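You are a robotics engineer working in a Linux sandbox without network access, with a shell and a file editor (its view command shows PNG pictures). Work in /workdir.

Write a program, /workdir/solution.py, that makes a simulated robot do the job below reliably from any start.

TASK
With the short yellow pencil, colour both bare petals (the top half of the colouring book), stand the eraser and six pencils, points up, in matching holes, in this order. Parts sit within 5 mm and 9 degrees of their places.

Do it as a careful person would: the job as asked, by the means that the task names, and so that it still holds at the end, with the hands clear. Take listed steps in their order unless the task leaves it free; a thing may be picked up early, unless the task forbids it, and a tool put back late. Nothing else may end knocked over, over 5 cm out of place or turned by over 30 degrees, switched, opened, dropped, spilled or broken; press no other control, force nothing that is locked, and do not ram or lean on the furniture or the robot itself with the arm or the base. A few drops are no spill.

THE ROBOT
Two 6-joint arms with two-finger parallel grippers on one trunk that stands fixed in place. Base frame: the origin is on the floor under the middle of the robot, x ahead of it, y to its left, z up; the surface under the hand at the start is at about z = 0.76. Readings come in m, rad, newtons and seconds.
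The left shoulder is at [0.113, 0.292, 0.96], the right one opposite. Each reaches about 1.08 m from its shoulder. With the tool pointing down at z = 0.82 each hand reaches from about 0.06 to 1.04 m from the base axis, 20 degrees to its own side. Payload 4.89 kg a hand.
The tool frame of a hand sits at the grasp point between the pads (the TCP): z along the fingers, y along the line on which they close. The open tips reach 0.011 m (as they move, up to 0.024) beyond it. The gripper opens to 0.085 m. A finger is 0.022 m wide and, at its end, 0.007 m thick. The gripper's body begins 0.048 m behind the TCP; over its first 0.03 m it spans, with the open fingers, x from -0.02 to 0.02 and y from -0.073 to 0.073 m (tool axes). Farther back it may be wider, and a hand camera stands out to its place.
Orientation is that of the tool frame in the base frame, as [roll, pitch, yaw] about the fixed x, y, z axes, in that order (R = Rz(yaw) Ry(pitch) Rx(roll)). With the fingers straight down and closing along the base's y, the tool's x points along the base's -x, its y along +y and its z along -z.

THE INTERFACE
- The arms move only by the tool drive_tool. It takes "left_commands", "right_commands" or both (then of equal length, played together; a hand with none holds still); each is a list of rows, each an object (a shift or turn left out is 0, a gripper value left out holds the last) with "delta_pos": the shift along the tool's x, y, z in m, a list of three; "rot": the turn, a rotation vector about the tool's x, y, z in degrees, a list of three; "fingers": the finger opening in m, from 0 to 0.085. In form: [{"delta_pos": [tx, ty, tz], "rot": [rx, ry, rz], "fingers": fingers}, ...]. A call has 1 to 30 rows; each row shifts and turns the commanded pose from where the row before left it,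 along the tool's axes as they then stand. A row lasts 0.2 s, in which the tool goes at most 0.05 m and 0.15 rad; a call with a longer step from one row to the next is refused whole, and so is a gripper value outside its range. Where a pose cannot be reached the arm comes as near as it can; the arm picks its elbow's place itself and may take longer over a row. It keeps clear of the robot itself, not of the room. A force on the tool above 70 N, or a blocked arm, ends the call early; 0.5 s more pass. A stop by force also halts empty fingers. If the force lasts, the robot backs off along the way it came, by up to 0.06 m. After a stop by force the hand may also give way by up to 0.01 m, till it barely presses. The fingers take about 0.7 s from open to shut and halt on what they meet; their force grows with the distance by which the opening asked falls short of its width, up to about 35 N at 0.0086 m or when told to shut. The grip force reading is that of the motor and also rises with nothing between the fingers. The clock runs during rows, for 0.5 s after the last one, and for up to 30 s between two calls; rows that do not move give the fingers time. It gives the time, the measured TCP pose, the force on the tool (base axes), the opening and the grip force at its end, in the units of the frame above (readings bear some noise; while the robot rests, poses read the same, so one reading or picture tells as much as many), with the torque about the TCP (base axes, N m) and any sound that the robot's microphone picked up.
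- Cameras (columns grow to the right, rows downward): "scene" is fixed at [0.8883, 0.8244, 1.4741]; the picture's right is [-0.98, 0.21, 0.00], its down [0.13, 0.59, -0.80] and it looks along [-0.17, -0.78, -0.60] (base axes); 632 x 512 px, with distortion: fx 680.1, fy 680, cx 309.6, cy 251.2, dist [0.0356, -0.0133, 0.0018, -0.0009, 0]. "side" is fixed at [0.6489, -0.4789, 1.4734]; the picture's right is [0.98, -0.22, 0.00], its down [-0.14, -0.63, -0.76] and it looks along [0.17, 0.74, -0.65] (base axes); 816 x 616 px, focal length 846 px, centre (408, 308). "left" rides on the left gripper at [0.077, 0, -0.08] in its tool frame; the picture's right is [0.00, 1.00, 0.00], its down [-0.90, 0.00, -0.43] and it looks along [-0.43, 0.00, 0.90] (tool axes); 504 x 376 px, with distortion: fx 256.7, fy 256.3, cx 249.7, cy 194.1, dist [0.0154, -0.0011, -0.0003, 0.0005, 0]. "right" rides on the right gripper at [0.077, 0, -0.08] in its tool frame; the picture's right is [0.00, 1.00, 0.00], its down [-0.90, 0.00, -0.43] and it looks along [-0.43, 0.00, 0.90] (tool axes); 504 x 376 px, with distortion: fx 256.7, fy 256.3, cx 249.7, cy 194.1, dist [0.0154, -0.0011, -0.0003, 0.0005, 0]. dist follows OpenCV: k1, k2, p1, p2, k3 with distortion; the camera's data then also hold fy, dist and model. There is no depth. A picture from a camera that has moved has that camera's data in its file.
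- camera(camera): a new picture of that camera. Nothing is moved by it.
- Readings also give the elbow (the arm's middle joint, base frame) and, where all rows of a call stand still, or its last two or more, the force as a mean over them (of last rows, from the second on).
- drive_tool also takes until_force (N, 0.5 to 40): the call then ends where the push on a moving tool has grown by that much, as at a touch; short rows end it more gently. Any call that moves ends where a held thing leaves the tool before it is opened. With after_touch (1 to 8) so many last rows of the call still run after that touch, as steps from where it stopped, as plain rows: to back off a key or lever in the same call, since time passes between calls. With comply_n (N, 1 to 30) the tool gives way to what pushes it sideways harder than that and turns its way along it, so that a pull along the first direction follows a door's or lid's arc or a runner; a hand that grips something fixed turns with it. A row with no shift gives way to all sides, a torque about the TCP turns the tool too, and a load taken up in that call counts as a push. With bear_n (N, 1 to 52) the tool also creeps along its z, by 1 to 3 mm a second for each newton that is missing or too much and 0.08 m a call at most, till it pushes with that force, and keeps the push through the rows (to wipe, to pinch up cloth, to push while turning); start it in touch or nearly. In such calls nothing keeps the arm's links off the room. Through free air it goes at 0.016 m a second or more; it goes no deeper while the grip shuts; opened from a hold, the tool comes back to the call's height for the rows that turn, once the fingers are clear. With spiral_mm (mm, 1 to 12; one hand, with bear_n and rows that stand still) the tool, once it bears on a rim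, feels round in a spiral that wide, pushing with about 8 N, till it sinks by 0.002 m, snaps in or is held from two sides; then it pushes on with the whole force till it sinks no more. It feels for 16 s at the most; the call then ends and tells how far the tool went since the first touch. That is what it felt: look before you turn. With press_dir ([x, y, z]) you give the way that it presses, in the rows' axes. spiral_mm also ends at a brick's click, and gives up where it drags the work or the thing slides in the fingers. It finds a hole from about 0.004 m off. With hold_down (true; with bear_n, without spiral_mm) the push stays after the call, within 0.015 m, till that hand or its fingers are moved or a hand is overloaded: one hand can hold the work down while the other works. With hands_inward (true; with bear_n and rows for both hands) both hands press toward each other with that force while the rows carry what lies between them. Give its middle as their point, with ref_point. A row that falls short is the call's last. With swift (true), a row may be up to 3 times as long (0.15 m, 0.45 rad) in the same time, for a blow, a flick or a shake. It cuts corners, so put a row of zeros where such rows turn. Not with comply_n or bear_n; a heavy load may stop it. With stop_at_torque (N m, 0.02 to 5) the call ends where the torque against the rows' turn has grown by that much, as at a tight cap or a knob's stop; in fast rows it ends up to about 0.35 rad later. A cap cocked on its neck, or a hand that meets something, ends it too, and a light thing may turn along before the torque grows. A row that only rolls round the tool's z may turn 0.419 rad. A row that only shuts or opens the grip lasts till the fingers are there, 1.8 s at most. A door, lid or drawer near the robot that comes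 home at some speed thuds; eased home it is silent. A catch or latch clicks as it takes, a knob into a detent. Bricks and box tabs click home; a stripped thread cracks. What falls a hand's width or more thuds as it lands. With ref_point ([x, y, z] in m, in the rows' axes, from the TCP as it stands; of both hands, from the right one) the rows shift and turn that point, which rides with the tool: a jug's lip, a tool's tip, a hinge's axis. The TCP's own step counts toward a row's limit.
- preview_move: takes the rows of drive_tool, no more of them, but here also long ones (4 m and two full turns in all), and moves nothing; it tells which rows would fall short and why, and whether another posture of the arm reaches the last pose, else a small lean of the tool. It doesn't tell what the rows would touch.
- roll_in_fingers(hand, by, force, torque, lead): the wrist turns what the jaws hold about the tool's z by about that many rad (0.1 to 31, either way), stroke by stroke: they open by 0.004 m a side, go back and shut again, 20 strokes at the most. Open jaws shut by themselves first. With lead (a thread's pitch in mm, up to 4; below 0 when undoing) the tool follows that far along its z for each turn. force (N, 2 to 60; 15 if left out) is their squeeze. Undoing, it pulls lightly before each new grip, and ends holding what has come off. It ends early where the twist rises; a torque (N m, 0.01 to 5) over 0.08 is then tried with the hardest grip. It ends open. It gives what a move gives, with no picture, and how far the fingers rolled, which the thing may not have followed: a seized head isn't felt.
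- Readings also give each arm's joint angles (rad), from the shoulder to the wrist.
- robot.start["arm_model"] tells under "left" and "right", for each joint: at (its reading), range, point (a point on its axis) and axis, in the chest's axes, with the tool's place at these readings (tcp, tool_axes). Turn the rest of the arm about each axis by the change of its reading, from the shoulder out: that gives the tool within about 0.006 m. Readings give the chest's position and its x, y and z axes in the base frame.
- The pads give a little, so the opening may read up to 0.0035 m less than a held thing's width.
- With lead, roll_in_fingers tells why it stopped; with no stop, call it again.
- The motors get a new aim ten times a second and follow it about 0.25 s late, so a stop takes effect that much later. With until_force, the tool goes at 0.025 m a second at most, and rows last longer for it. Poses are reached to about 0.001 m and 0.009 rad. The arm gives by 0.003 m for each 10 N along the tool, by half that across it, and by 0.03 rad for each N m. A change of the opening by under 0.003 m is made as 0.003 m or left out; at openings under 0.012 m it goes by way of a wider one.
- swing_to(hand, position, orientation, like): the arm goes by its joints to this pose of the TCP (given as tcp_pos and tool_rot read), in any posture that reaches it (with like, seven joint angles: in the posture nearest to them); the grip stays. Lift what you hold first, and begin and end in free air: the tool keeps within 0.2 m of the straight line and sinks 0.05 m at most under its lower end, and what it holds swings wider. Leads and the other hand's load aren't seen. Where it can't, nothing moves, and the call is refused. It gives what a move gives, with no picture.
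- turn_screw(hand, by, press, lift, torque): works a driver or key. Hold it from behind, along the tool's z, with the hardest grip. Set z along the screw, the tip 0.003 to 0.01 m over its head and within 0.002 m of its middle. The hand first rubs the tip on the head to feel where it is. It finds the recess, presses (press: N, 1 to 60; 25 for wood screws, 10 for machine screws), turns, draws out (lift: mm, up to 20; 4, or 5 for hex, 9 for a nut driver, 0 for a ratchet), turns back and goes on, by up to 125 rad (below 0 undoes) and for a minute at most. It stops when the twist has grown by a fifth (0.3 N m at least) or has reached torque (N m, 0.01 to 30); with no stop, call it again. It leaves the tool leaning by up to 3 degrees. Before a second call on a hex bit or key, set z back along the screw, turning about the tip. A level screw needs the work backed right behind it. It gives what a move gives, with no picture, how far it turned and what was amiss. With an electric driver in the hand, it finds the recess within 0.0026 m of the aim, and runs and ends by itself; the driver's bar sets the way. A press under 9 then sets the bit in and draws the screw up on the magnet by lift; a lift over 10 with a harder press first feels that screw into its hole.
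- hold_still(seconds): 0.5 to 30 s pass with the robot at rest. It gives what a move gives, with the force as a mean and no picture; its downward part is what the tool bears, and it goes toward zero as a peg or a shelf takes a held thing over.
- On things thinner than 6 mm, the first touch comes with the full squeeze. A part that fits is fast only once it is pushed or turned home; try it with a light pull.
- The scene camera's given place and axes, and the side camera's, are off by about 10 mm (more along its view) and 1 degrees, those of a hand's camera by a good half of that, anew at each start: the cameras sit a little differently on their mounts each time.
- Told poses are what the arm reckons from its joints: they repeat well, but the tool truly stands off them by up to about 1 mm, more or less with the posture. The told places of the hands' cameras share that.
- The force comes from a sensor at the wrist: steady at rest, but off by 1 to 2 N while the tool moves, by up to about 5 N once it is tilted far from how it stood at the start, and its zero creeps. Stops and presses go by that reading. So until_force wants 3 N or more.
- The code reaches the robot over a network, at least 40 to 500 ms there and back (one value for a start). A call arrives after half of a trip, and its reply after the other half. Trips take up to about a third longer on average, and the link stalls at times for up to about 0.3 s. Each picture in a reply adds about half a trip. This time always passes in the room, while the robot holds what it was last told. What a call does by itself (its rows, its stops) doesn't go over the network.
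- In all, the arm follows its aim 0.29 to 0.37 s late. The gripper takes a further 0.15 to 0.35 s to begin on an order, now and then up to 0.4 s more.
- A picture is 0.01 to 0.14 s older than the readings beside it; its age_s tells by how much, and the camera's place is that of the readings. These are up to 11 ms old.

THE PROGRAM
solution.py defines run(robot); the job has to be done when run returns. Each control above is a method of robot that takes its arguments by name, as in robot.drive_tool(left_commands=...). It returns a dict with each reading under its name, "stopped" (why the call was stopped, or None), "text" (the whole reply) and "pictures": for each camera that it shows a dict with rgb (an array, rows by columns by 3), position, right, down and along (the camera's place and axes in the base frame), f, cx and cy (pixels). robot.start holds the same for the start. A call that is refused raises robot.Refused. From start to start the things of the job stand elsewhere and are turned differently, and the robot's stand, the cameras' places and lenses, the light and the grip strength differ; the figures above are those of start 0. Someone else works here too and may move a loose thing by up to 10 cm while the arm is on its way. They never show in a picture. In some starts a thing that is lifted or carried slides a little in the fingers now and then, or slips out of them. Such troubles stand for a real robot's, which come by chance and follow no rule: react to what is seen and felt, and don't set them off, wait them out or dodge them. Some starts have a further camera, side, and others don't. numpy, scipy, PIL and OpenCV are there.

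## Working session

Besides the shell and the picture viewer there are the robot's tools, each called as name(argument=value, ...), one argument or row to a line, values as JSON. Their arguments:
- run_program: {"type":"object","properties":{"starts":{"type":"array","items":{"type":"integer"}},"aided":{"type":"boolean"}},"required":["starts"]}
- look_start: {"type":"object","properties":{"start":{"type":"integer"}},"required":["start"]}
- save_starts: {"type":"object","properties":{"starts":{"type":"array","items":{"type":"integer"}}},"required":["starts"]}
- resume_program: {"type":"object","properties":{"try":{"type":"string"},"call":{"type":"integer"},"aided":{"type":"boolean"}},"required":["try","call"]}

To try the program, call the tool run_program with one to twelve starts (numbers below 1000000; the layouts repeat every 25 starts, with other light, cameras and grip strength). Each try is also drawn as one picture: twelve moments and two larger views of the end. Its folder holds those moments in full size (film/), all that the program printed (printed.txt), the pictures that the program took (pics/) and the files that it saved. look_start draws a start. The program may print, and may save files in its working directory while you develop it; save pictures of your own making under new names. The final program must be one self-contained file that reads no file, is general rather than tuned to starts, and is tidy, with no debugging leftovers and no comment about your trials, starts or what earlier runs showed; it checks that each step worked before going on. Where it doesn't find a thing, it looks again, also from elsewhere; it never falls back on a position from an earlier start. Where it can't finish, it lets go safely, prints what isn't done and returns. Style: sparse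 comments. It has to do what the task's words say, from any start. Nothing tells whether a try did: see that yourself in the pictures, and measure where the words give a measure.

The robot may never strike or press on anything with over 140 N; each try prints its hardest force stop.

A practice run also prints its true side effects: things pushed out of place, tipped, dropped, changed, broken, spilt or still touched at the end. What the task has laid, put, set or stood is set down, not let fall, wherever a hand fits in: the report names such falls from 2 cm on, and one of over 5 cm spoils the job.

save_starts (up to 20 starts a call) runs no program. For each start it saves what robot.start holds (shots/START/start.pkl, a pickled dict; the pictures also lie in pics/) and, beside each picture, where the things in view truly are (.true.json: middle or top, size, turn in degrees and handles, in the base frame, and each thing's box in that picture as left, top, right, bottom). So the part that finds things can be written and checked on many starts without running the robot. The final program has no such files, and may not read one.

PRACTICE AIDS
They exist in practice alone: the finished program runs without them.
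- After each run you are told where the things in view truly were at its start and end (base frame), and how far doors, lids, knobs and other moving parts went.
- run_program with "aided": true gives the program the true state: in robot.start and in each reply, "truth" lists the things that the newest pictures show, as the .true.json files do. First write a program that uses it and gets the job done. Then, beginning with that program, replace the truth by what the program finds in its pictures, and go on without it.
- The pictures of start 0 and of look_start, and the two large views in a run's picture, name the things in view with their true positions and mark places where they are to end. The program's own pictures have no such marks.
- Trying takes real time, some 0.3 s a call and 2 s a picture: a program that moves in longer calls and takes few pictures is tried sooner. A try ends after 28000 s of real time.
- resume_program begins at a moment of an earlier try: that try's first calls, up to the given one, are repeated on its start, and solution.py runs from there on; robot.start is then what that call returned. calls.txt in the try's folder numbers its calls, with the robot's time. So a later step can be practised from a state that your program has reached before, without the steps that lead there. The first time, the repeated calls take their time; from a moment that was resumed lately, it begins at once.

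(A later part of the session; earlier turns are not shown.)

View /workdir/v/a.png

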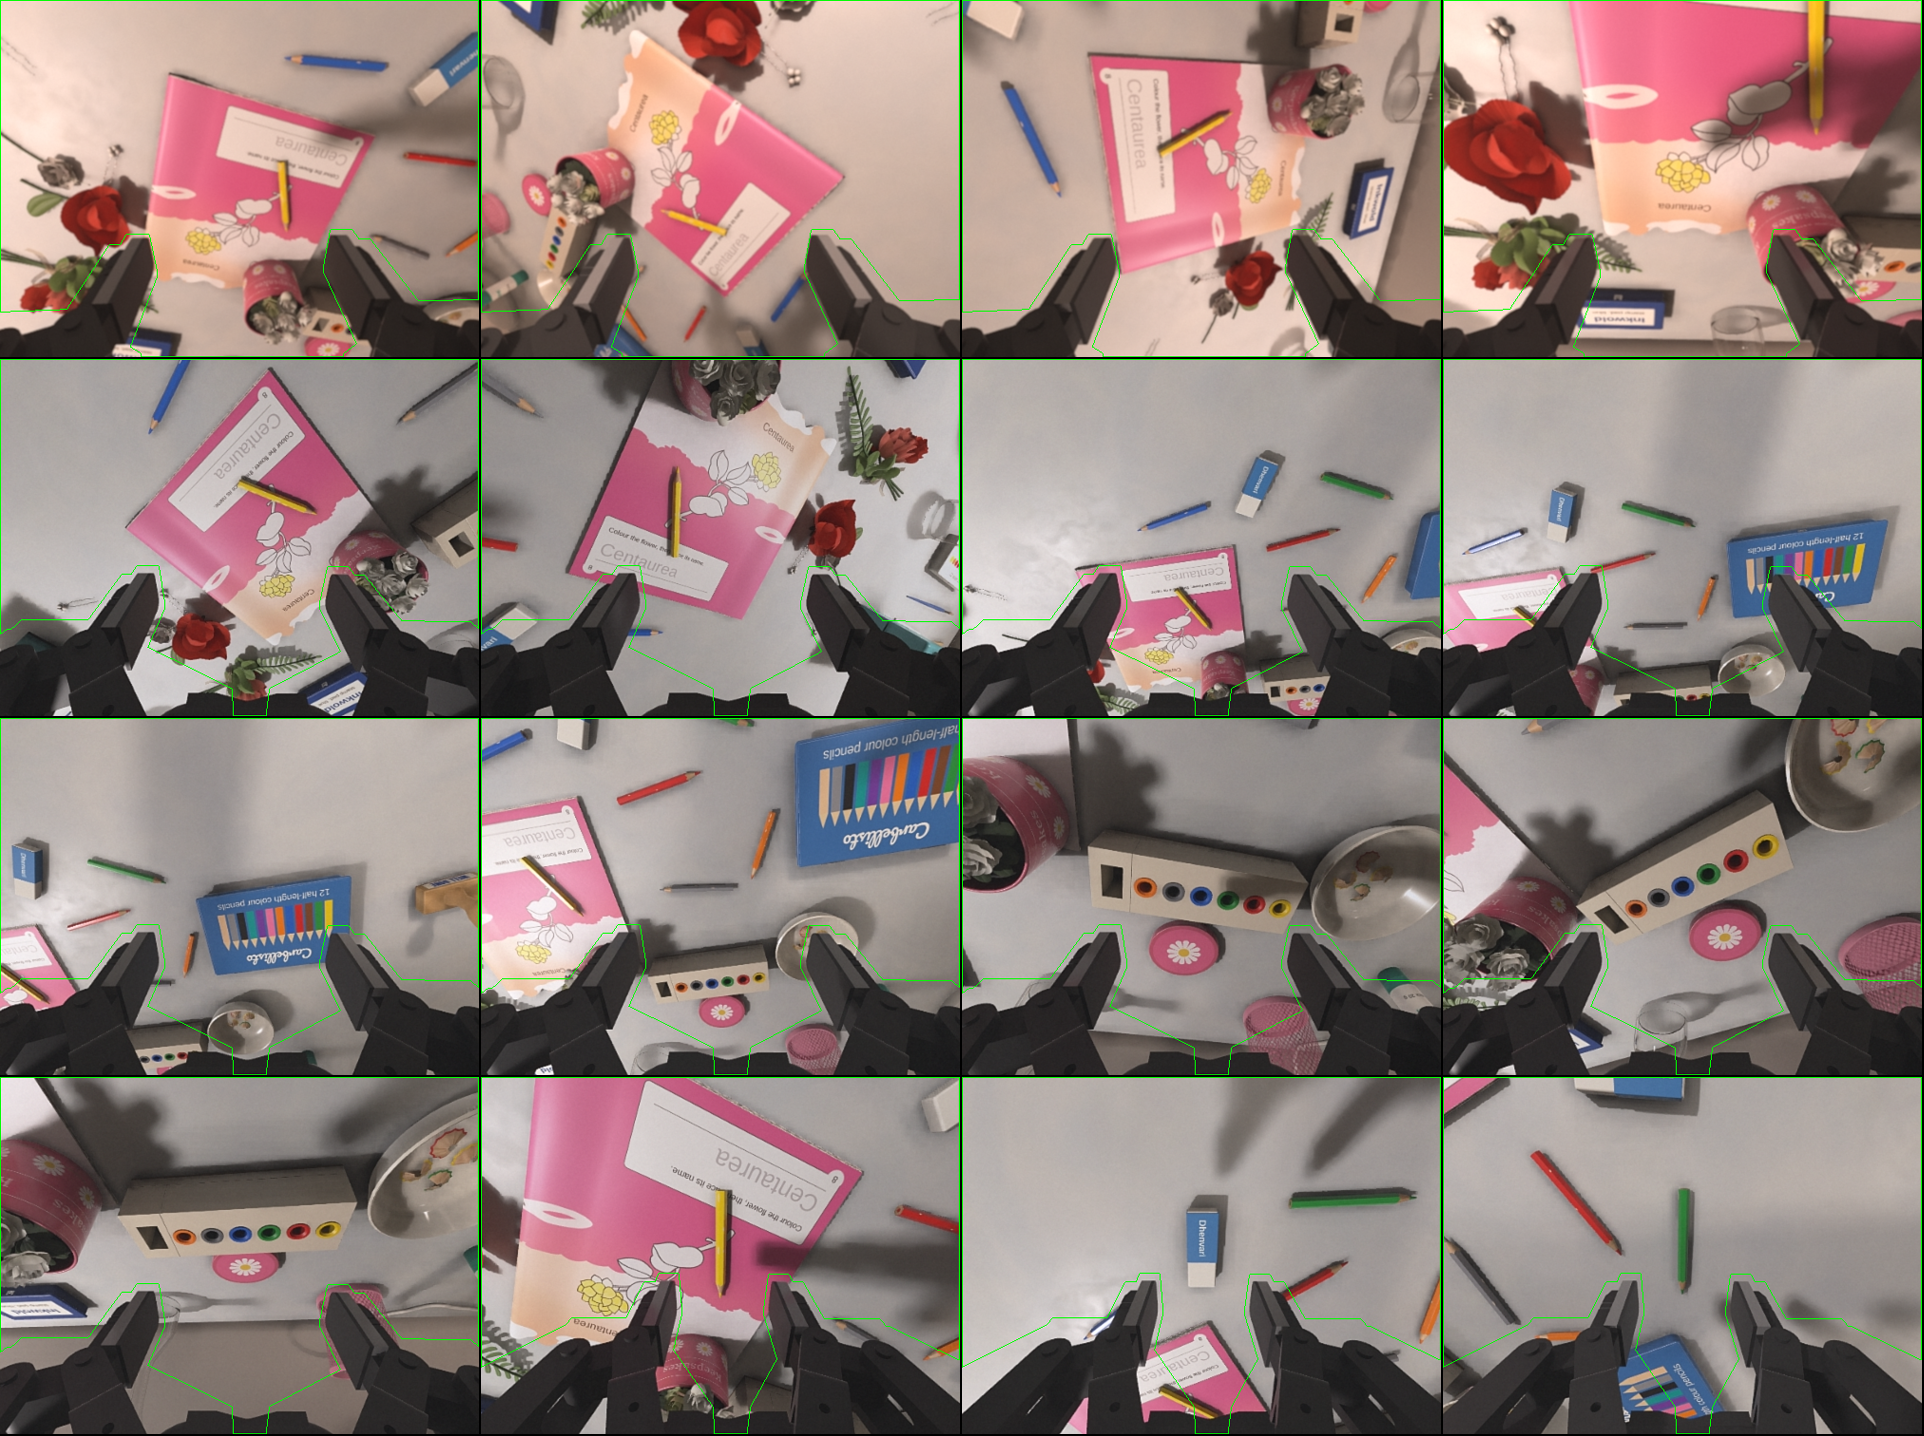

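```bash
cd /workdir; ls; ls src; wc -l src/*; cat mk.sh; cat src/a_head.py src/b_view.py
```

```text
__pycache__
cal0.txt
dev.py
mk.sh
pics
runs
shots
solution.py
src
start0
t1.py
t2.py
t3.py
v
a_head.py
b_view.py
c_arm.py
d_petal.py
e10.py
e11.py
e2.py
e3.py
e4.py
e5.py
e6.py
e7.py
e8.py
e9.py
explib.py
keep_e10.py
xlib.py
   53 src/a_head.py
  185 src/b_view.py
  150 src/c_arm.py
   64 src/d_petal.py
   61 src/e10.py
   37 src/e11.py
   28 src/e2.py
   20 src/e3.py
   18 src/e4.py
   37 src/e5.py
   71 src/e6.py
   37 src/e7.py
   46 src/e8.py
   61 src/e9.py
   43 src/explib.py
   61 src/keep_e10.py
   20 src/xlib.py
  992 total
#!/bin/bash
cd /workdir/src; cat $(for n in "$@"; do echo $n.py; done) > ../solution.py; python -m py_compile ../solution.py
"""Colour the two bare petals, then stand the eraser and the six pencils in the holder."""
import cv2
import numpy as np
from scipy import ndimage
from scipy.optimize import least_squares
from scipy.spatial.transform import Rotation

UP = np.array([0.0, 0.0, 1.0])
HANDS = ("left", "right")


class Trouble(Exception):
    """A step did not work out."""


def unit(v):
    v = np.asarray(v, float)
    return v / np.maximum(np.linalg.norm(v, axis=-1, keepdims=True), 1e-12)


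def turn(vector):
    return Rotation.from_rotvec(vector).as_matrix()


def heading(angle):
    return np.array([np.cos(angle), np.sin(angle), 0.0])


def bearing(v):
    return np.arctan2(v[1], v[0])


def wrap(angle):
    return (angle + np.pi) % (2 * np.pi) - np.pi


def attitude(yaw, tilt=0.0, roll=0.0):
    """Tool axes: the fingers lean from straight down by tilt towards yaw, the camera trails."""
    return turn(UP * yaw) @ turn([0, -tilt, 0]) @ np.diag([-1.0, 1.0, -1.0]) @ turn(UP * roll)


def tool_pose(reading, hand):
    axes = Rotation.from_euler("xyz", reading[hand + "_tool_rot"]).as_matrix()
    return np.array(reading[hand + "_tcp_pos"], float), axes


def finger_reach(opening):
    """How far the finger tips stand beyond the TCP."""
    return float(np.interp(opening, [0, 0.02, 0.04, 0.06, 0.085], [0.0245, 0.0243, 0.0228, 0.0193, 0.011]))


def box_corners(low, high):
    return np.array([[x, y, z] for x in (low[0], high[0]) for y in (low[1], high[1]) for z in (low[2], high[2])])


# ---------------------------------------------------------------- cameras

def camera_axes(picture):
    axes = np.array([picture["right"], picture["down"], picture["along"]], float).T
    return Rotation.from_matrix(axes).as_matrix()


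class Mount:
    """Where a hand's camera sits in the tool frame: as told, and as measured."""

    def __init__(self, start, hand):
        place, axes = tool_pose(start, hand)
        picture = start["pictures"][hand]
        self.told_place = axes.T @ (np.asarray(picture["position"]) - place)
        self.told_axes = axes.T @ camera_axes(picture)
        self.error = np.zeros(6)
        self.measured = False

    def pose(self):
        return self.told_place + self.error[:3], turn(self.error[3:]) @ self.told_axes


class View:
    """A picture from a hand's camera, with the tool's pose at that moment."""

    def __init__(self, picture, mount, opening):
        self.rgb = np.asarray(picture["rgb"])
        self.mount, self.opening = mount, opening
        self.focal = np.array([picture["f"], picture.get("fy", picture["f"])], float)
        self.centre = np.array([picture["cx"], picture["cy"]], float)
        self.dist = np.asarray(picture.get("dist", np.zeros(5)), float)
        self.tool_axes = camera_axes(picture) @ mount.told_axes.T
        self.tool_place = np.asarray(picture["position"]) - self.tool_axes @ mount.told_place

    def pose(self):
        place, axes = self.mount.pose()
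        return self.tool_place + self.tool_axes @ place, self.tool_axes @ axes

    def from_tool(self, points):
        return self.tool_place + np.asarray(points) @ self.tool_axes.T

    def project(self, points):
        place, axes = self.pose()
        q = (np.asarray(points, float) - place) @ axes
        depth = np.maximum(q[..., 2], 1e-3)
        x, y = np.clip(q[..., 0] / depth, -2, 2), np.clip(q[..., 1] / depth, -2, 2)
        k1, k2, p1, p2, k3 = self.dist
        r = x * x + y * y
        gain = 1 + r * (k1 + r * (k2 + r * k3))
        u = x * gain + 2 * p1 * x * y + p2 * (r + 2 * x * x)
        v = y * gain + p1 * (r + 2 * y * y) + 2 * p2 * x * y
        return np.stack([u, v], -1) * self.focal + self.centre

    def sight(self, pixels):
        """Lines of sight in the camera's own axes."""
        pixels = np.asarray(pixels, float)
        flat = ((pixels - self.centre) / self.focal).reshape(-1, 1, 2)
        flat = cv2.undistortPoints(flat, np.eye(3), self.dist).reshape(pixels.shape)
        return unit(np.concatenate([flat, np.ones(pixels.shape[:-1] + (1,))], -1))

    def rays(self, pixels):
        return self.sight(pixels) @ self.pose()[1].T

    def on_level(self, pixels, z):
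        place, rays = self.pose()[0], self.rays(pixels)
        return place + rays * ((z - place[2]) / rays[..., 2:])

    def unhidden(self):
        """Mask of the pixels that the gripper leaves free."""
        mask = np.full(self.rgb.shape[:2], 255, np.uint8)
        half, tip = self.opening / 2, finger_reach(self.opening)
        parts = [box_corners([-0.011, half, tip - 0.04], [0.011, half + 0.007, tip]),
                 box_corners([-0.008, half, tip - 0.04], [0.008, half + 0.014, tip - 0.003]),
                 box_corners([-0.015, half, tip - 0.055], [0.015, half + 0.03, tip - 0.04]),
                 np.vstack([box_corners([-0.016, half, tip - 0.05], [0.016, half + 0.03, tip - 0.045]),
                            box_corners([-0.02, 0.005, -0.06], [0.02, 0.073, -0.055])])]
        for part in parts:
            for side in (1, -1):
                outline = self.project(self.from_tool(part * [1, side, 1]))
                cv2.fillConvexPoly(mask, cv2.convexHull(np.int32(outline)), 0)
        rim = 7 if self.mount.measured else 31
        return cv2.erode(mask, np.ones((rim, rim), np.uint8))

    def sample(self, points, image=None):
        """Colours at a grid of points in space, and which of them are in sight."""
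        pixels = self.project(points).astype(np.float32)
        image = self.rgb.astype(np.float32) if image is None else image
        colours = cv2.remap(image, pixels, None, cv2.INTER_CUBIC, borderMode=cv2.BORDER_REPLICATE)
        return colours, cv2.remap(self.unhidden(), pixels, None, cv2.INTER_NEAREST) > 0


class Chart:
    """A level grid of points: rows run along its direction, columns to the left of it."""

    def __init__(self, middle, size, step, yaw=0.0):
        self.step = step
        self.shape = tuple(int(round(s / step)) + 1 for s in size)
        self.axes = np.array([heading(yaw), heading(yaw + np.pi / 2)])
        self.origin = np.asarray(middle, float) - (np.array(self.shape) - 1) * step / 2 @ self.axes
        self.points = self.place(np.moveaxis(np.indices(self.shape), 0, -1))

    def place(self, cells):
        return self.origin + np.asarray(cells, float) * self.step @ self.axes

    def cell(self, points):
        return (np.asarray(points) - self.origin) @ self.axes.T / self.step


def blur(image, sigma):
    return cv2.GaussianBlur(np.asarray(image, np.float32), (0, 0), sigma)


def intersect(places, rays, weights):
    """Nearest points to bundles of lines: places (v, 3), rays (v, n, 3), weights (v, n)."""
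    across = (np.eye(3) - rays[..., None] * rays[..., None, :]) * weights[..., None, None]
    sums = np.einsum("vnij,vj->ni", across, places)
    return np.linalg.solve(across.sum(0) + 1e-9 * np.eye(3), sums[..., None])[..., 0]


def peak_offset(before, top, after):
    bend = before - 2 * top + after
    return 0.5 * (before - after) / bend if bend < 0 else 0.0


def track_texture(views, chart, reach):
    """Pixels (view, point, 2) of the same printed details in all views; nan where not found."""
    half, maps = 12, []
    for view in views:
        colours, seen = view.sample(chart.points)
        grey = np.log(np.maximum(colours[..., 1], 0) + 8)
        seen = cv2.erode(seen.astype(np.uint8), np.ones((2 * half + 1,) * 2, np.uint8), borderValue=0)
        maps.append((blur(grey, 1.2) - blur(grey, 5), seen))
    detail, seen = maps[0]
    corners = cv2.goodFeaturesToTrack(detail, 160, 0.02, 10, mask=seen, blockSize=11)
    if corners is None:
        raise Trouble("nothing to measure the camera by")
    cells = corners[:, 0, ::-1].astype(int)
    pixels = np.full((len(views), len(cells), 2), np.nan)
    for j, (row, col) in enumerate(cells):
        patch = detail[row - half:row + half + 1, col - half:col + half + 1]
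        pixels[0, j] = views[0].project(chart.place([row, col]))
        top, left = max(row - half - reach, 0), max(col - half - reach, 0)
        for i, (other, other_seen) in enumerate(maps[1:], 1):
            window = other[top:row + half + reach + 1, left:col + half + reach + 1]
            score = cv2.matchTemplate(window, patch, cv2.TM_CCOEFF_NORMED)
            r, c = np.unravel_index(score.argmax(), score.shape)
            inside = 0 < r < score.shape[0] - 1 and 0 < c < score.shape[1] - 1
            if inside and score[r, c] > 0.8 and other_seen[top + half + r, left + half + c]:
                fine = [r + peak_offset(*score[r - 1:r + 2, c]), c + peak_offset(*score[r, c - 1:c + 2])]
                pixels[i, j] = views[i].project(chart.place(np.add(fine, [top + half, left + half])))
    return pixels[:, np.isfinite(pixels[..., 0]).sum(0) >= 3]


def measure_mount(views, middle):
    """Fit the camera's place on the hand so that all views agree on the details round middle."""
    mount = views[0].mount
    chart = Chart(middle, (0.3, 0.36), 0.001)
    for reach, scale in ((24, 1.5), (7, 0.4)):
        pixels = track_texture(views, chart, reach)
        found = np.isfinite(pixels[..., 0])
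        if pixels.shape[1] < 15:
            raise Trouble("too few details to measure the camera by")
        sights = np.array([v.sight(np.nan_to_num(p)) for v, p in zip(views, pixels)])
        weights = found.astype(float)

        def misses(error):
            mount.error = error
            poses = [v.pose() for v in views]
            places = np.array([p for p, _ in poses])
            rays = np.array([s @ axes.T for s, (_, axes) in zip(sights, poses)])
            points = intersect(places, rays, weights)
            return np.cross(unit(points - places[:, None]), rays) * views[0].focal[0], points

        def residuals(error):
            return np.r_[(misses(error)[0] * np.sqrt(weights)[..., None])[found].ravel(), error / 0.02]

        for _ in range(4):
            error = least_squares(residuals, mount.error, x_scale=0.01).x
            miss, points = misses(error)
            miss = np.linalg.norm(miss, axis=-1)
            weights = found / (1 + (miss / scale) ** 2) ** 2 + 1e-6 * found
    mount.measured = True
    return float(np.median(miss[found])), points[(weights > 0.3).sum(0) >= 3]
```

```bash
cd /workdir; cat src/c_arm.py src/d_petal.py; cat dev.py
```

```text
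# ---------------------------------------------------------------- arms

UPPER_ARM, FOREARM, WRIST_OFFSET, WRIST_LINK, HAND_LENGTH = 0.425, 0.392, 0.1334, 0.1, 0.242
WIDE = 0.085


class Slipped(Trouble):
    """The thing in the fingers is gone."""


def lean_and_spin(axes):
    """Split tool axes into a turn about a level axis and a yaw."""
    sine = np.cross(-UP, axes[:, 2])
    lean = unit(sine) * np.arctan2(np.linalg.norm(sine), -axes[2, 2])
    return lean, bearing(-(turn(-lean) @ axes)[:, 0])


def angle_between(axes, other):
    return float(np.linalg.norm(Rotation.from_matrix(axes.T @ other).as_rotvec()))


class Arm:
    """One arm with its gripper and camera; keeps track of the pose that it was told."""

    def __init__(self, robot, hand):
        self.robot, self.hand, self.reading = robot, hand, robot.start
        model = robot.start["arm_model"][hand]
        self.side = 1 if hand == "left" else -1
        self.base = np.add(robot.start["chest position"], model["point"][0])
        self.limits = np.delete(model["range"], 2, 0)
        self.mount = Mount(robot.start, hand)
        self.place, self.axes = self.pose()

    def pose(self):
        return tool_pose(self.reading, self.hand)

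    def width(self):
        return self.reading[self.hand + "_width"]

    def force(self):
        return np.array(self.reading[self.hand + "_contact_force"], float)

    def joints(self, place, axes):
        """Joint angles for a pose, elbow up; None where the arm is too short."""
        wrist = place - HAND_LENGTH * axes[:, 2] - self.base
        swing = bearing(wrist) + self.side * np.arcsin(min(WRIST_OFFSET / np.hypot(*wrist[:2]), 1))
        ahead, across = heading(swing), heading(swing + np.pi / 2)
        link = unit(np.cross(axes[:, 2], across))
        out, up = (wrist - WRIST_LINK * link) @ ahead, wrist[2] - WRIST_LINK * link[2]
        cosine = (out ** 2 + up ** 2 - UPPER_ARM ** 2 - FOREARM ** 2) / (2 * UPPER_ARM * FOREARM)
        if abs(cosine) > 1:
            return None
        elbow = np.arccos(cosine)
        shoulder = np.arctan2(out, up) - np.arctan2(FOREARM * np.sin(elbow), UPPER_ARM + FOREARM * cosine)
        pitch = shoulder + elbow - np.arctan2(-link[2], link @ ahead)
        bend = np.arccos(-self.side * axes[:, 2] @ across)
        roll = np.arctan2(-axes[:, 1] @ link, -axes[:, 0] @ link)
        return np.array([-self.side * swing, shoulder, elbow, pitch, bend, self.side * roll])

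    def reaches(self, place, axes, slack=1.0):
        """Whether the pose lies well inside the joints' ranges."""
        joints = self.joints(place, axes)
        margin = slack * np.array([0.1, 0.1, 0.25, 0.1, 0.1, 0.08])
        return joints is not None and bool(np.all((joints > self.limits[:, 0] + margin)
                                                  & (joints < self.limits[:, 1] - margin)))

    def way(self, start, goal, step=0.045):
        """Poses along a straight line, turning the way round that the last joint allows."""
        ends = [self.joints(*start), self.joints(*goal)]
        if ends[0] is None or ends[1] is None:
            raise Trouble("out of reach")
        (lean0, spin0), (lean1, spin1) = lean_and_spin(start[1]), lean_and_spin(goal[1])
        rough = self.side * (ends[1] - ends[0]) @ [-1, 0, 0, 0, 0, 1]
        spin = rough + wrap(spin1 - spin0 - rough)
        count = max(np.linalg.norm(goal[0] - start[0]) / step, (np.linalg.norm(lean1 - lean0) + abs(spin)) / 0.145)
        count = max(int(np.ceil(count - 1e-6)), 1)
        return [(start[0] + t * (goal[0] - start[0]), turn(lean0 + t * (lean1 - lean0)) @ attitude(spin0 + t * spin))
                for t in np.arange(1, count + 1) / count]

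    def send(self, rows, **options):
        self.reading = self.robot.drive_tool(**{self.hand + "_commands": rows}, **options)
        stopped = self.reading["stopped"] or ""
        if "now the measured" in stopped:
            self.place, self.axes = self.pose()
        if "left the tool" in stopped:
            raise Slipped("it slipped from the fingers")
        return stopped

    def follow(self, poses, opening=None, **options):
        """Drive through the poses; True if a touch that was asked for ended the move."""
        for first in range(0, len(poses), 30):
            rows, start = [], (self.place, self.axes)
            for place, axes in poses[first:first + 30]:
                rows.append({"delta_pos": (self.axes.T @ (place - self.place)).tolist(),
                             "rot": Rotation.from_matrix(self.axes.T @ axes).as_rotvec(degrees=True).tolist()})
                self.place, self.axes = place, axes
            if opening is not None:
                rows[0]["fingers"] = float(opening)
            stopped = self.send(rows, **options)
            place, axes = self.pose()
            if "on the row's line" in stopped and angle_between(start[1], self.axes) < 1e-3:
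                line = unit(self.place - start[0])
                self.place = start[0] + line * ((place - start[0]) @ line)
                return True
            if stopped or np.linalg.norm(place - self.place) > 0.006 or angle_between(axes, self.axes) > 0.04:
                self.place, self.axes = place, axes
                raise Trouble(stopped or "the arm fell short")
            self.place = place + np.clip(self.place - place, -0.0008, 0.0008)
            drift = Rotation.from_matrix(self.axes @ axes.T).as_rotvec()
            self.axes = turn(np.clip(drift, -0.005, 0.005)) @ axes
        return False

    def move(self, *goals, opening=None, step=0.045, **options):
        """Go in straight lines through the goals, each a place and axes."""
        poses = [(self.place, self.axes)]
        for place, axes in goals:
            poses += self.way(poses[-1], (np.asarray(place, float), axes), step)
        return self.follow(poses[1:], opening, **options)

    def shift(self, offset, **options):
        return self.move((self.place + offset, self.axes), **options)

    def lower(self, distance, force=3.5, step=0.001):
        """Go straight down till something is touched; False if nothing was."""
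        return self.shift(-UP * distance, step=step, until_force=force)

    def grip(self, opening):
        self.send([{"fingers": float(opening)}])
        return self.width()

    def look(self):
        picture = self.robot.camera(camera=self.hand)["pictures"][self.hand]
        return View(picture, self.mount, self.width())

    def outward(self, point):
        return bearing(np.asarray(point) - self.base)

    def look_at(self, target, distance, yaw=0.0, tilt=0.0, roll=0.0, floor=0.0):
        """Take a picture of a point, leaning further out where the reach needs it."""
        eye, camera = self.mount.pose()
        for extra in np.arange(0, 0.7, 0.07):
            axes = attitude(yaw, tilt + extra, roll)
            place = target - axes @ (eye + camera[:, 2] * distance)
            place[2] = max(place[2], floor)
            if self.reaches(place, axes):
                self.move((place, axes), opening=WIDE)
                return self.look()
        return None


# ---------------------------------------------------------------- the drawing

def disc(radius):
    size = 2 * int(round(radius)) + 1
    return cv2.getStructuringElement(cv2.MORPH_ELLIPSE, (size, size))


def depth_inside(mask):
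    return cv2.distanceTransform(np.pad(mask.astype(np.uint8), 1), cv2.DIST_L2, 5)[1:-1, 1:-1]


def yellowness(colours):
    """How much blue is missing, whatever the brightness."""
    level = np.log(np.maximum(colours, 0) + 6)
    return np.minimum(level[..., 0], level[..., 1] + 0.05) - level[..., 2]


def outlined_fields(colours, seen, step):
    """Label the fields between the printed lines."""
    grey = blur(colours[..., :2].mean(-1), 0.0002 / step)
    ink = 1 - grey / np.maximum(cv2.morphologyEx(grey, cv2.MORPH_CLOSE, disc(0.0017 / step)), 1)
    strong = np.percentile(ink[seen], 97)
    cores = cv2.erode(((ink < 0.3 * strong) & seen).astype(np.uint8), disc(0.0004 / step))
    labels, _ = ndimage.label(cores)
    distance, nearest = ndimage.distance_transform_edt(labels == 0, return_indices=True)
    return labels[tuple(nearest)] * (distance < 0.002 / step), labels


def bare_petals(colours, seen, step):
    """Masks of the uncoloured fields that belong to the yellow flower head."""
    fields, cores = outlined_fields(colours, seen, step)
    index = np.arange(1, fields.max() + 1)
    tint = np.array(ndimage.median(yellowness(colours), cores, index))
    area = np.bincount(fields.ravel())[1:] * step ** 2
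    petal_sized = (area > 12e-6) & (area < 200e-6)
    if petal_sized.sum() < 6:
        return []
    yellow = np.median(np.sort(tint[petal_sized])[-6:])
    paper = np.percentile(yellowness(colours)[seen], 15)
    coloured = petal_sized & (tint > paper + 0.55 * (yellow - paper))
    head = np.isin(fields, index[coloured])
    found = []
    for label in index[petal_sized & ~coloured]:
        field = fields == label
        border = cv2.dilate(field.astype(np.uint8), disc(0.0008 / step)).astype(bool) & ~field
        room = depth_inside(cores == label).max() * step
        if room > 0.0012 and head[border].mean() > 0.15 and seen[border].all():
            found.append((room, field))
    return [field for _, field in sorted(found, key=lambda entry: -entry[0])[:2]]


def contour_path(field, chart, margin, gap, stride=0.0013):
    """Rings inside a field, from its middle out to the margin."""
    depth = blur(depth_inside(field), 1.0) * chart.step
    path = [chart.place(np.unravel_index(depth.argmax(), depth.shape))]
    for level in np.arange(margin, depth.max() - 0.0003, gap)[::-1]:
        rings = cv2.findContours((depth >= level).astype(np.uint8), cv2.RETR_EXTERNAL, cv2.CHAIN_APPROX_NONE)[0]
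        ring = chart.place(max(rings, key=len)[:, 0, ::-1])
        ring = np.roll(ring, -np.linalg.norm(ring - path[-1], axis=1).argmin(), 0)
        count = max(int(np.ceil(1.1 * len(ring) * chart.step / stride)), 4)
        path += list(ring[np.arange(count + 1) * len(ring) // count % len(ring)])
import numpy as np, cv2, pickle, json, glob
from scipy.spatial.transform import Rotation as Rot
np.set_printoptions(precision=4,suppress=True,linewidth=160)
class Cam:
    def __init__(s,p,shift=(0,0,0)):
        s.C=np.array(p['position'])+shift; s.R=np.array([p['right'],p['down'],p['along']]).T
        s.K=np.array([[p['f'],0,p['cx']],[0,p.get('fy',p['f']),p['cy']],[0,0,1.]]); s.d=np.array(p.get('dist',np.zeros(5)),float); s.rgb=p.get('rgb')
    def ray(s,uv):
        n=cv2.undistortPoints(np.array(uv,float).reshape(-1,1,2),s.K,s.d).reshape(-1,2)
        d=np.c_[n,np.ones(len(n))]@s.R.T
        return (d/np.linalg.norm(d,axis=1,keepdims=True)).squeeze()
    def proj(s,P):
        q=(np.array(P,float).reshape(-1,3)-s.C)@s.R
        return cv2.projectPoints(q,np.zeros(3),np.zeros(3),s.K,s.d)[0].reshape(-1,2)
    def at(s,uv,z):
        d=s.ray(uv); return s.C+d*((z-s.C[2])/d[...,2])[...,None]
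def tri(obs):
    A=np.zeros((3,3));b=np.zeros(3)
    for c,uv in obs:
        d=c.ray(uv);M=np.eye(3)-np.outer(d,d);A+=M;b+=M@c.C
    P=np.linalg.solve(A,b)
    return P,[np.round(np.linalg.norm(c.proj(P)[0]-uv),1) for c,uv in obs]
def truth(s):
    T={}
    for f in glob.glob(f'shots/{s%25}/pics/*.true.json'):
        for t in json.load(open(f))['things']: T[t['name']]=t
    return T
def shift(s):
    return np.array([0.896,-0.031,0.764])-truth(s)['top half of the colouring book']['centre']
def shot(s,c,desk=True):
    return Cam(pickle.load(open(f'shots/{s}/start.pkl','rb'))['pictures'][c],shift(s) if desk else (0,0,0))
def load(*names):
    g={}
    exec(compile(''.join(open(f'/workdir/src/{n}.py').read() for n in names),'sol','exec'),g)
    class M: pass
    m=M(); m.__dict__=g
    return m
def save(name,ims,cols=3,scale=1):
    ims=[np.clip(i,0,255).astype(np.uint8) for i in ims]
    ims=[np.dstack([i]*3) if i.ndim==2 else i for i in ims]
    if scale!=1: ims=[cv2.resize(i,None,fx=scale,fy=scale,interpolation=cv2.INTER_CUBIC) for i in ims]
    H=max(i.shape[0] for i in ims);W=max(i.shape[1] for i in ims)
    ims=[cv2.copyMakeBorder(i,0,H-i.shape[0]+2,0,W-i.shape[1]+2,0) for i in ims]
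    while len(ims)%cols: ims.append(ims[0]*0)
    cv2.imwrite(f'/workdir/v/{name}.png',np.vstack([np.hstack(ims[k:k+cols]) for k in range(0,len(ims),cols)])[:,:,::-1])
def survey(m,run):
    """-> truth, list of (hand,tag,view) with calibrated mounts"""
    import os
    st,L=pickle.load(open(f'/workdir/runs/{run}/log.pkl','rb'))
    mo={h:m.Mount(st,h) for h in m.HANDS}
    for l in open(f'/workdir/runs/{run}/printed.txt'):
        if ' miss ' in l: mo[l.split()[0]].error=np.array(l.split('[')[1].split(']')[0].split(),float); mo[l.split()[0]].measured=True
    T={t['name']:t for t in st['truth']}
    for h,tag,q,w in L:
        for t in q['truth']: T.setdefault(t['name'],t)
    return T,[(h,tag,m.View(q['pictures'][h],mo[h],w)) for h,tag,q,w in L],st
RUNS=sorted(r.split('/')[-1] for r in glob.glob('/workdir/runs/01[45]_*'))
```

```bash
cd /workdir; cat src/xlib.py src/e8.py src/e10.py src/e11.py
```

```text
import pickle
np.set_printoptions(precision=4,suppress=True,linewidth=150)
rad=np.radians
LOG=[]
def show(a,tag=''):
    p,R=a.pose(); r=a.reading; h=a.hand
    print('t%.0f'%r['time'],tag,p,'e',np.round((p-a.place)*1e3,1),np.round(Rotation.from_matrix(R@a.axes.T).as_rotvec()*1e3),'F',r[h+'_contact_force'],'w',r[h+'_width'],(r['stopped'] or '')[:60])
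def extra(a):
    print([l for l in a.reading['text'].split('\n') if not l.startswith(('left','right','chest','time'))])
def pic(robot,c,tag=''):
    q=robot.camera(camera=c); LOG.append((c,tag,dict(q))); return q
def tr(robot,name,c='scene',tag=''):
    t=[t for t in pic(robot,c,tag)['truth'] if name in t['name']]
    if t: print('   truth',name,t[0]['centre'],'yaw',t[0]['yaw'],'tilt',t[0]['tilt'],t[0]['foot_top_z'])
    return t[0] if t else None
def save_log(): pickle.dump(LOG,open('log.pkl','wb'))
def okyaw(a,p,yaw):
    return yaw if a.reaches(p,attitude(yaw)) else yaw+np.pi
def run(robot):
    L,R=Arm(robot,'left'),Arm(robot,'right')
    try: body(robot,L,R)
    finally: save_log()
def body(robot,L,R):
    R.mount.error=np.array([-0.005459278930872059, 0.004596410199566709, 0.0054945726642134955, -0.005140079332548853, 0.002038456637372184, -0.0028108728415071095]); R.mount.measured=True
    n='yellow pencil'
    t=tr(robot,n); c=np.array(t['centre']); c[2]=0.7851; A=attitude(rad(t['yaw']+180))
    R.move(([0.45,-0.5,1.0],attitude(0)))
    L.move((c+UP*0.05,A),opening=0.02); L.move((c,A),step=0.02); L.grip(0); L.shift(UP*0.04)
    S=np.array([0.6,-0.02,0.7851]); A=attitude(0)
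    L.move((S+UP*0.04,A)); L.move((S,A),step=0.02); L.grip(0.02); L.shift(UP*0.1); L.move(([0.6,0.4,0.9],A))
    t=tr(robot,n); c=np.array(t['centre']); y=rad(t['yaw']); A=attitude(y+np.pi)
    g=c+heading(y)*0.004; g[2]=0.7851
    tip=A.T@(c+heading(y)*0.044-g)+[0,0,-0.0005]; print('tip',tip)
    R.move((g+UP*0.1,A),opening=0.02); R.move((g,A),step=0.02); R.grip(0); R.shift(UP*0.05)
    P=np.array([0.9325,-0.0515,0.7647])
    A=attitude(rad(5),rad(42)); V=attitude(rad(5),rad(20))
    def at(p,A=A): return (np.asarray(p)-A@tip,A)
    R.move(at(P+UP*0.05))
    H=attitude(rad(-35),rad(22)); h=np.array([0.85,0.055,0.7647])-H@[0.011,0,finger_reach(0.06)]
    L.move((h+UP*0.05,H),opening=0.06); L.move((h+UP*0.008,H)); show(L)
    L.move((h-UP*0.005,H),step=0.003,until_force=5); show(L,'touch')
    L.send([{}]*5,bear_n=15,hold_down=True,press_dir=(H.T@-UP).tolist()); show(L,'hold'); extra(L)
    chart=Chart(P+[0.012,0,0],(0.06,0.07),0.0002); charts=[]
    def view(tag):
        R.move(at(P+UP*0.022),at(P+UP*0.022,V)); R.send([{}]); q=pic(robot,'right',tag)
        print(tag,[(x['centre'],x.get('yaw')) for x in q['truth'] if 'book' in x['name'] or 'daisy' in x['name']],'left F',R.reading['left_contact_force'])
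        v=View(q['pictures']['right'],R.mount,0.008); col,seen=v.sample(chart.points); charts.append(col); pickle.dump(charts,open('charts.pkl','wb'))
        return col,seen
    petals=bare_petals(*view('before'),chart.step)
    for k,(i,mode,margin) in enumerate(((0,'b3',0.0025),(1,'p1',0.002),(0,'b3',0.001),(1,'p1',0.001),(0,'b5',0.001),(1,'p2',0.001))):
        path=contour_path(petals[i],chart,margin,0.0008)
        R.move(at(path[0]+UP*0.007)); R.send([{}]*3); f0=R.force()
        R.move(at(path[0]-UP*0.005),step=0.002,until_force=3); show(R,'touch'); z=(R.place+A@tip)[2]; print('z',z,len(path),'f0',f0)
        if mode[0]=='p':
            path[:,2]=z-float(mode[1])*0.0005
            for j in range(0,len(path),15):
                R.follow([at(p) for p in path[j:j+15]]); print('   ',R.force()-f0,R.width(),R.pose()[0][2])
        else:
            d=np.diff(path,axis=0)@A
            for j in range(0,len(d),15):
                R.send([{}]*(2 if j==0 else 0)+[{'delta_pos':x.tolist()} for x in d[j:j+15]],bear_n=max(1,float(mode[1])+f0[2]),press_dir=(A.T@-UP).tolist()); print('   ',R.force()-f0,R.width(),R.pose()[0][2],R.reading['stopped'])
            R.place=R.place+path[-1]-path[0]; show(R); R.place[2]=R.pose()[0][2]
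        R.shift(UP*0.008); show(R); view('after')
    pic(robot,'side'); pic(robot,'left')
def run(robot):
    L,R=Arm(robot,'left'),Arm(robot,'right')
    try: body(robot,L,R)
    finally: save_log()
def body(robot,L,R):
    R.move(([0.45,-0.5,1.0],attitude(0)))
    S=np.array([0.60,0.40,0.76])
    def stage(name,w,yaw):
        t=tr(robot,name); c=np.array(t['centre']); y=rad(t['yaw']); c[2]=0.76+finger_reach(w)
        flip=np.pi*(abs(y)>np.pi/2); A=attitude(y+flip)
        L.move((c+UP*0.06,A),opening=w); L.move((c+UP*0.011,A),step=0.02); L.lower(0.016,step=0.0015); show(L,'down'); z=L.place[2]
        if w>0.03: L.shift(UP*0.0015); z+=0.0015
        L.grip(0); show(L,'shut'); L.shift(UP*0.04)
        A=attitude(yaw+flip); p=np.r_[S[:2],z]
        L.move((p+UP*0.04,A)); L.move((p+UP*0.004,A),step=0.02); L.lower(0.008); L.grip(w); L.shift(UP*0.05)
    def slant(name,w,off):
        t=tr(robot,name,'left'); c=np.array(t['centre']); y=rad(t['yaw'])
        A=attitude(y,rad(-45)); g=c+heading(y)*off; g[2]=0.76
        p=g-A@np.array([-0.011,0,finger_reach(w)])
        L.move((p+UP*0.04,A),opening=w); pic(robot,'left','hover'); L.move((p+UP*0.006,A),step=0.02); L.lower(0.012); show(L,'down'); print(L.place-p)
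        if w>0.03: L.shift(UP*0.001)
        L.grip(0); show(L,'shut'); p=L.pose()[0]
        butt=A.T@(c*[1,1,0]+UP*(0.76+t['size'][2]/2-0.0002)-heading(y)*t['size'][0]/2-p); butt[1]=0
        L.shift(UP*0.05); tr(robot,name,'left','slant'); print('butt',butt)
        return butt
    def at(): return np.round((L.pose()[0]+L.pose()[1]@butt)*1e3,1)
    def spiral(A,mm=4,n=8):
        L.send([{}]*2,bear_n=n,spiral_mm=mm,press_dir=(A.T@-UP).tolist()); show(L,'spiral'); extra(L); print('  at',at())
    def stand(name,yaw,w):
        A=attitude(yaw,rad(45)); p=S-A@butt
        L.move((p+UP*0.04,A)); L.move((p+UP*0.005,A)); L.lower(0.012,3); show(L,'stood'); print('  at',at()); tr(robot,name,'left')
        foot=L.pose()[0]+L.pose()[1]@butt
        L.grip(w); tr(robot,name,'left','stands'); return foot
    name='white eraser'
    stage(name,0.04,rad(45)); butt=slant(name,0.04,0.031-0.013); c=stand(name,rad(45),0.04)
    L.shift(-heading(rad(45))*0.04+UP*0.03)
    A=attitude(rad(-45),rad(40)); L.move((L.place+UP*0.04,A))
    p=c+UP*0.056-A@np.array([0,0,0.014]); 
    L.move((p-A[:,2]*0.04,A),opening=0.03); pic(robot,'left','hover'); L.move((p,A)); L.grip(0); butt=A.T@(c-L.pose()[0]); butt[1]=0; L.shift(UP*0.06); tr(robot,name,'left','held')
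    A=attitude(0,rad(40)); L.move(([0.8,0.2,0.9],A))
    H=np.array([1.0117,0.1236,0.798]); p=H-A@butt
    L.move((p+UP*0.02,A)); tr(robot,name,'left','over'); L.move((p+UP*0.005,A))
    L.lower(0.04,step=0.0015); print('  at',at())
    if at()[2]>790: spiral(A); L.lower(0.035); print('  at',at())
    tr(robot,name,'left','in'); L.grip(0.022); L.shift(-A[:,2]*0.05); tr(robot,name,'left','left')
    L.move(([0.8,0.25,0.95],attitude(0)))
    for k,(name,off) in enumerate((('worn orange',[0,0]),('short grey',[0.002,0.002]),('short blue',[-0.002,0.001]),('short green',[0,0]),('short red',[0.001,-0.002]))):
        stage(name,0.02,0); n=0.076 if k==0 else 0.088; butt=slant(name,0.02,n/2-0.026); w=L.width()
        c=stand(name,0,0.018); A=attitude(rad(-30)*(w>0.0074),rad(45))
        g=c+UP*(n-0.024); p=g-A@np.array([-0.011+0.008*0.707,0,0.0245-0.008*0.707])
        L.move((p,A),step=0.003); tr(robot,name,'left','ready'); L.grip(0); show(L,'regrip'); butt=A.T@(c-L.pose()[0]); butt[1]=0
        L.shift(UP*0.05); tr(robot,name,'left','held')
        A=attitude(rad(-35),rad(45)); L.move(([0.75,0.3,0.92],A))
        H=np.array([1.0117+off[0],0.1462+0.02*k+off[1],0.799]); p=H-A@butt
        L.move((p+UP*0.05,A)); L.move((p+UP*0.02,A)); tr(robot,name,'left','over'); L.move((p+UP*0.005,A))
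        L.lower(0.04,step=0.0015); print('  at',at(),L.force())
        if at()[2]>790: spiral(A); L.lower(0.035); print('  at',at())
        show(L); tr(robot,name,'left','in'); pic(robot,'side')
        L.grip(0.012); show(L,'open'); L.shift(-heading(rad(-35))*0.03+UP*0.005,step=0.015); tr(robot,name,'left','left')
        L.move(([0.8,0.25,0.95],attitude(0)))
    for n in ('eraser','orange','grey','blue p','green','red p','stand'): tr(robot,n,'side')
def run(robot):
    L,R=Arm(robot,'left'),Arm(robot,'right')
    try: body(robot,L,R)
    finally: pickle.dump((robot.start,LOG),open('log.pkl','wb'))
TAG=['']
def look(self):
    q=self.robot.camera(camera=self.hand); LOG.append((self.hand,TAG[0],dict(q),self.width()))
    return View(q['pictures'][self.hand],self.mount,self.width())
Arm.look=look
def body(robot,L,R):
    T={t['name']:t for t in robot.start['truth']}
    B=np.array(T['top half of the colouring book']['centre'])+[-0.03,0,0]
    def cal(a):
        TAG[0]='cal'; o=a.outward(B); vs=[]
        for d,y,t,r in ((0.26,0,0,0),(0.26,25,20,-50),(0.26,0,25,-105),(0.25,0,30,0),(0.26,-25,20,50),(0.26,0,25,105)):
            vs.append(a.look_at(B,d,o+rad(y)*a.side*-1,rad(t),rad(r)*a.side*-1,0.89))
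        vs=[v for v in vs if v]
        try: e,p=measure_mount(vs,B); print(a.hand,len(vs),'miss %.2f'%e,len(p),np.median(p[:,2]).round(4),a.mount.error)
        except Trouble as e: print(e)
    L.move(([0.45,0.5,1.0],attitude(0)))
    cal(R); TAG[0]='petal'
    P=B+[0.07,-0.02,0]
    R.look_at(P,0.16,rad(5),rad(12),0,0.86)
    R.move((R.place+[-0.1,0,0.08],R.axes),([0.45,-0.45,1.0],attitude(0)))
    cal(L); TAG[0]='scan'
    for dx,dy in ((-0.1,0.08),(-0.08,0.18),(-0.1,0.28),(-0.08,0.38),(0.03,0.33),(0.05,0.24),(0.03,0.15)):
        L.look_at(B+[dx,dy,0],0.3,rad(-10),0,0,0.89)
    TAG[0]='holder'; H=B+[0.146,0.214,0.035]
    for d,y,t in ((0.17,10,8),(0.16,-30,10),(0.16,-5,30)):
        L.look_at(H,d,rad(y),rad(t),0,0.87)
    L.move((L.place+[-0.1,0,0.05],attitude(0)))
    for n,t in T.items():
        if not (n.endswith('pencil') or 'eraser' in n): continue
        c=np.array(t['centre']); c[2]=0.87; y=rad(t['yaw']); TAG[0]='hover '+n
        for A in (attitude(y+np.pi*(abs(y)>np.pi/2)),attitude(y+np.pi*(abs(y)<=np.pi/2))):
            c[2]=0.85 if abs(c[0]-B[0]-0.12)>0.08 else 0.875
            if L.reaches(c,A): L.move((c+UP*0.03,A),(c,A),opening=0.05); L.look(); L.shift(UP*0.03); break
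```

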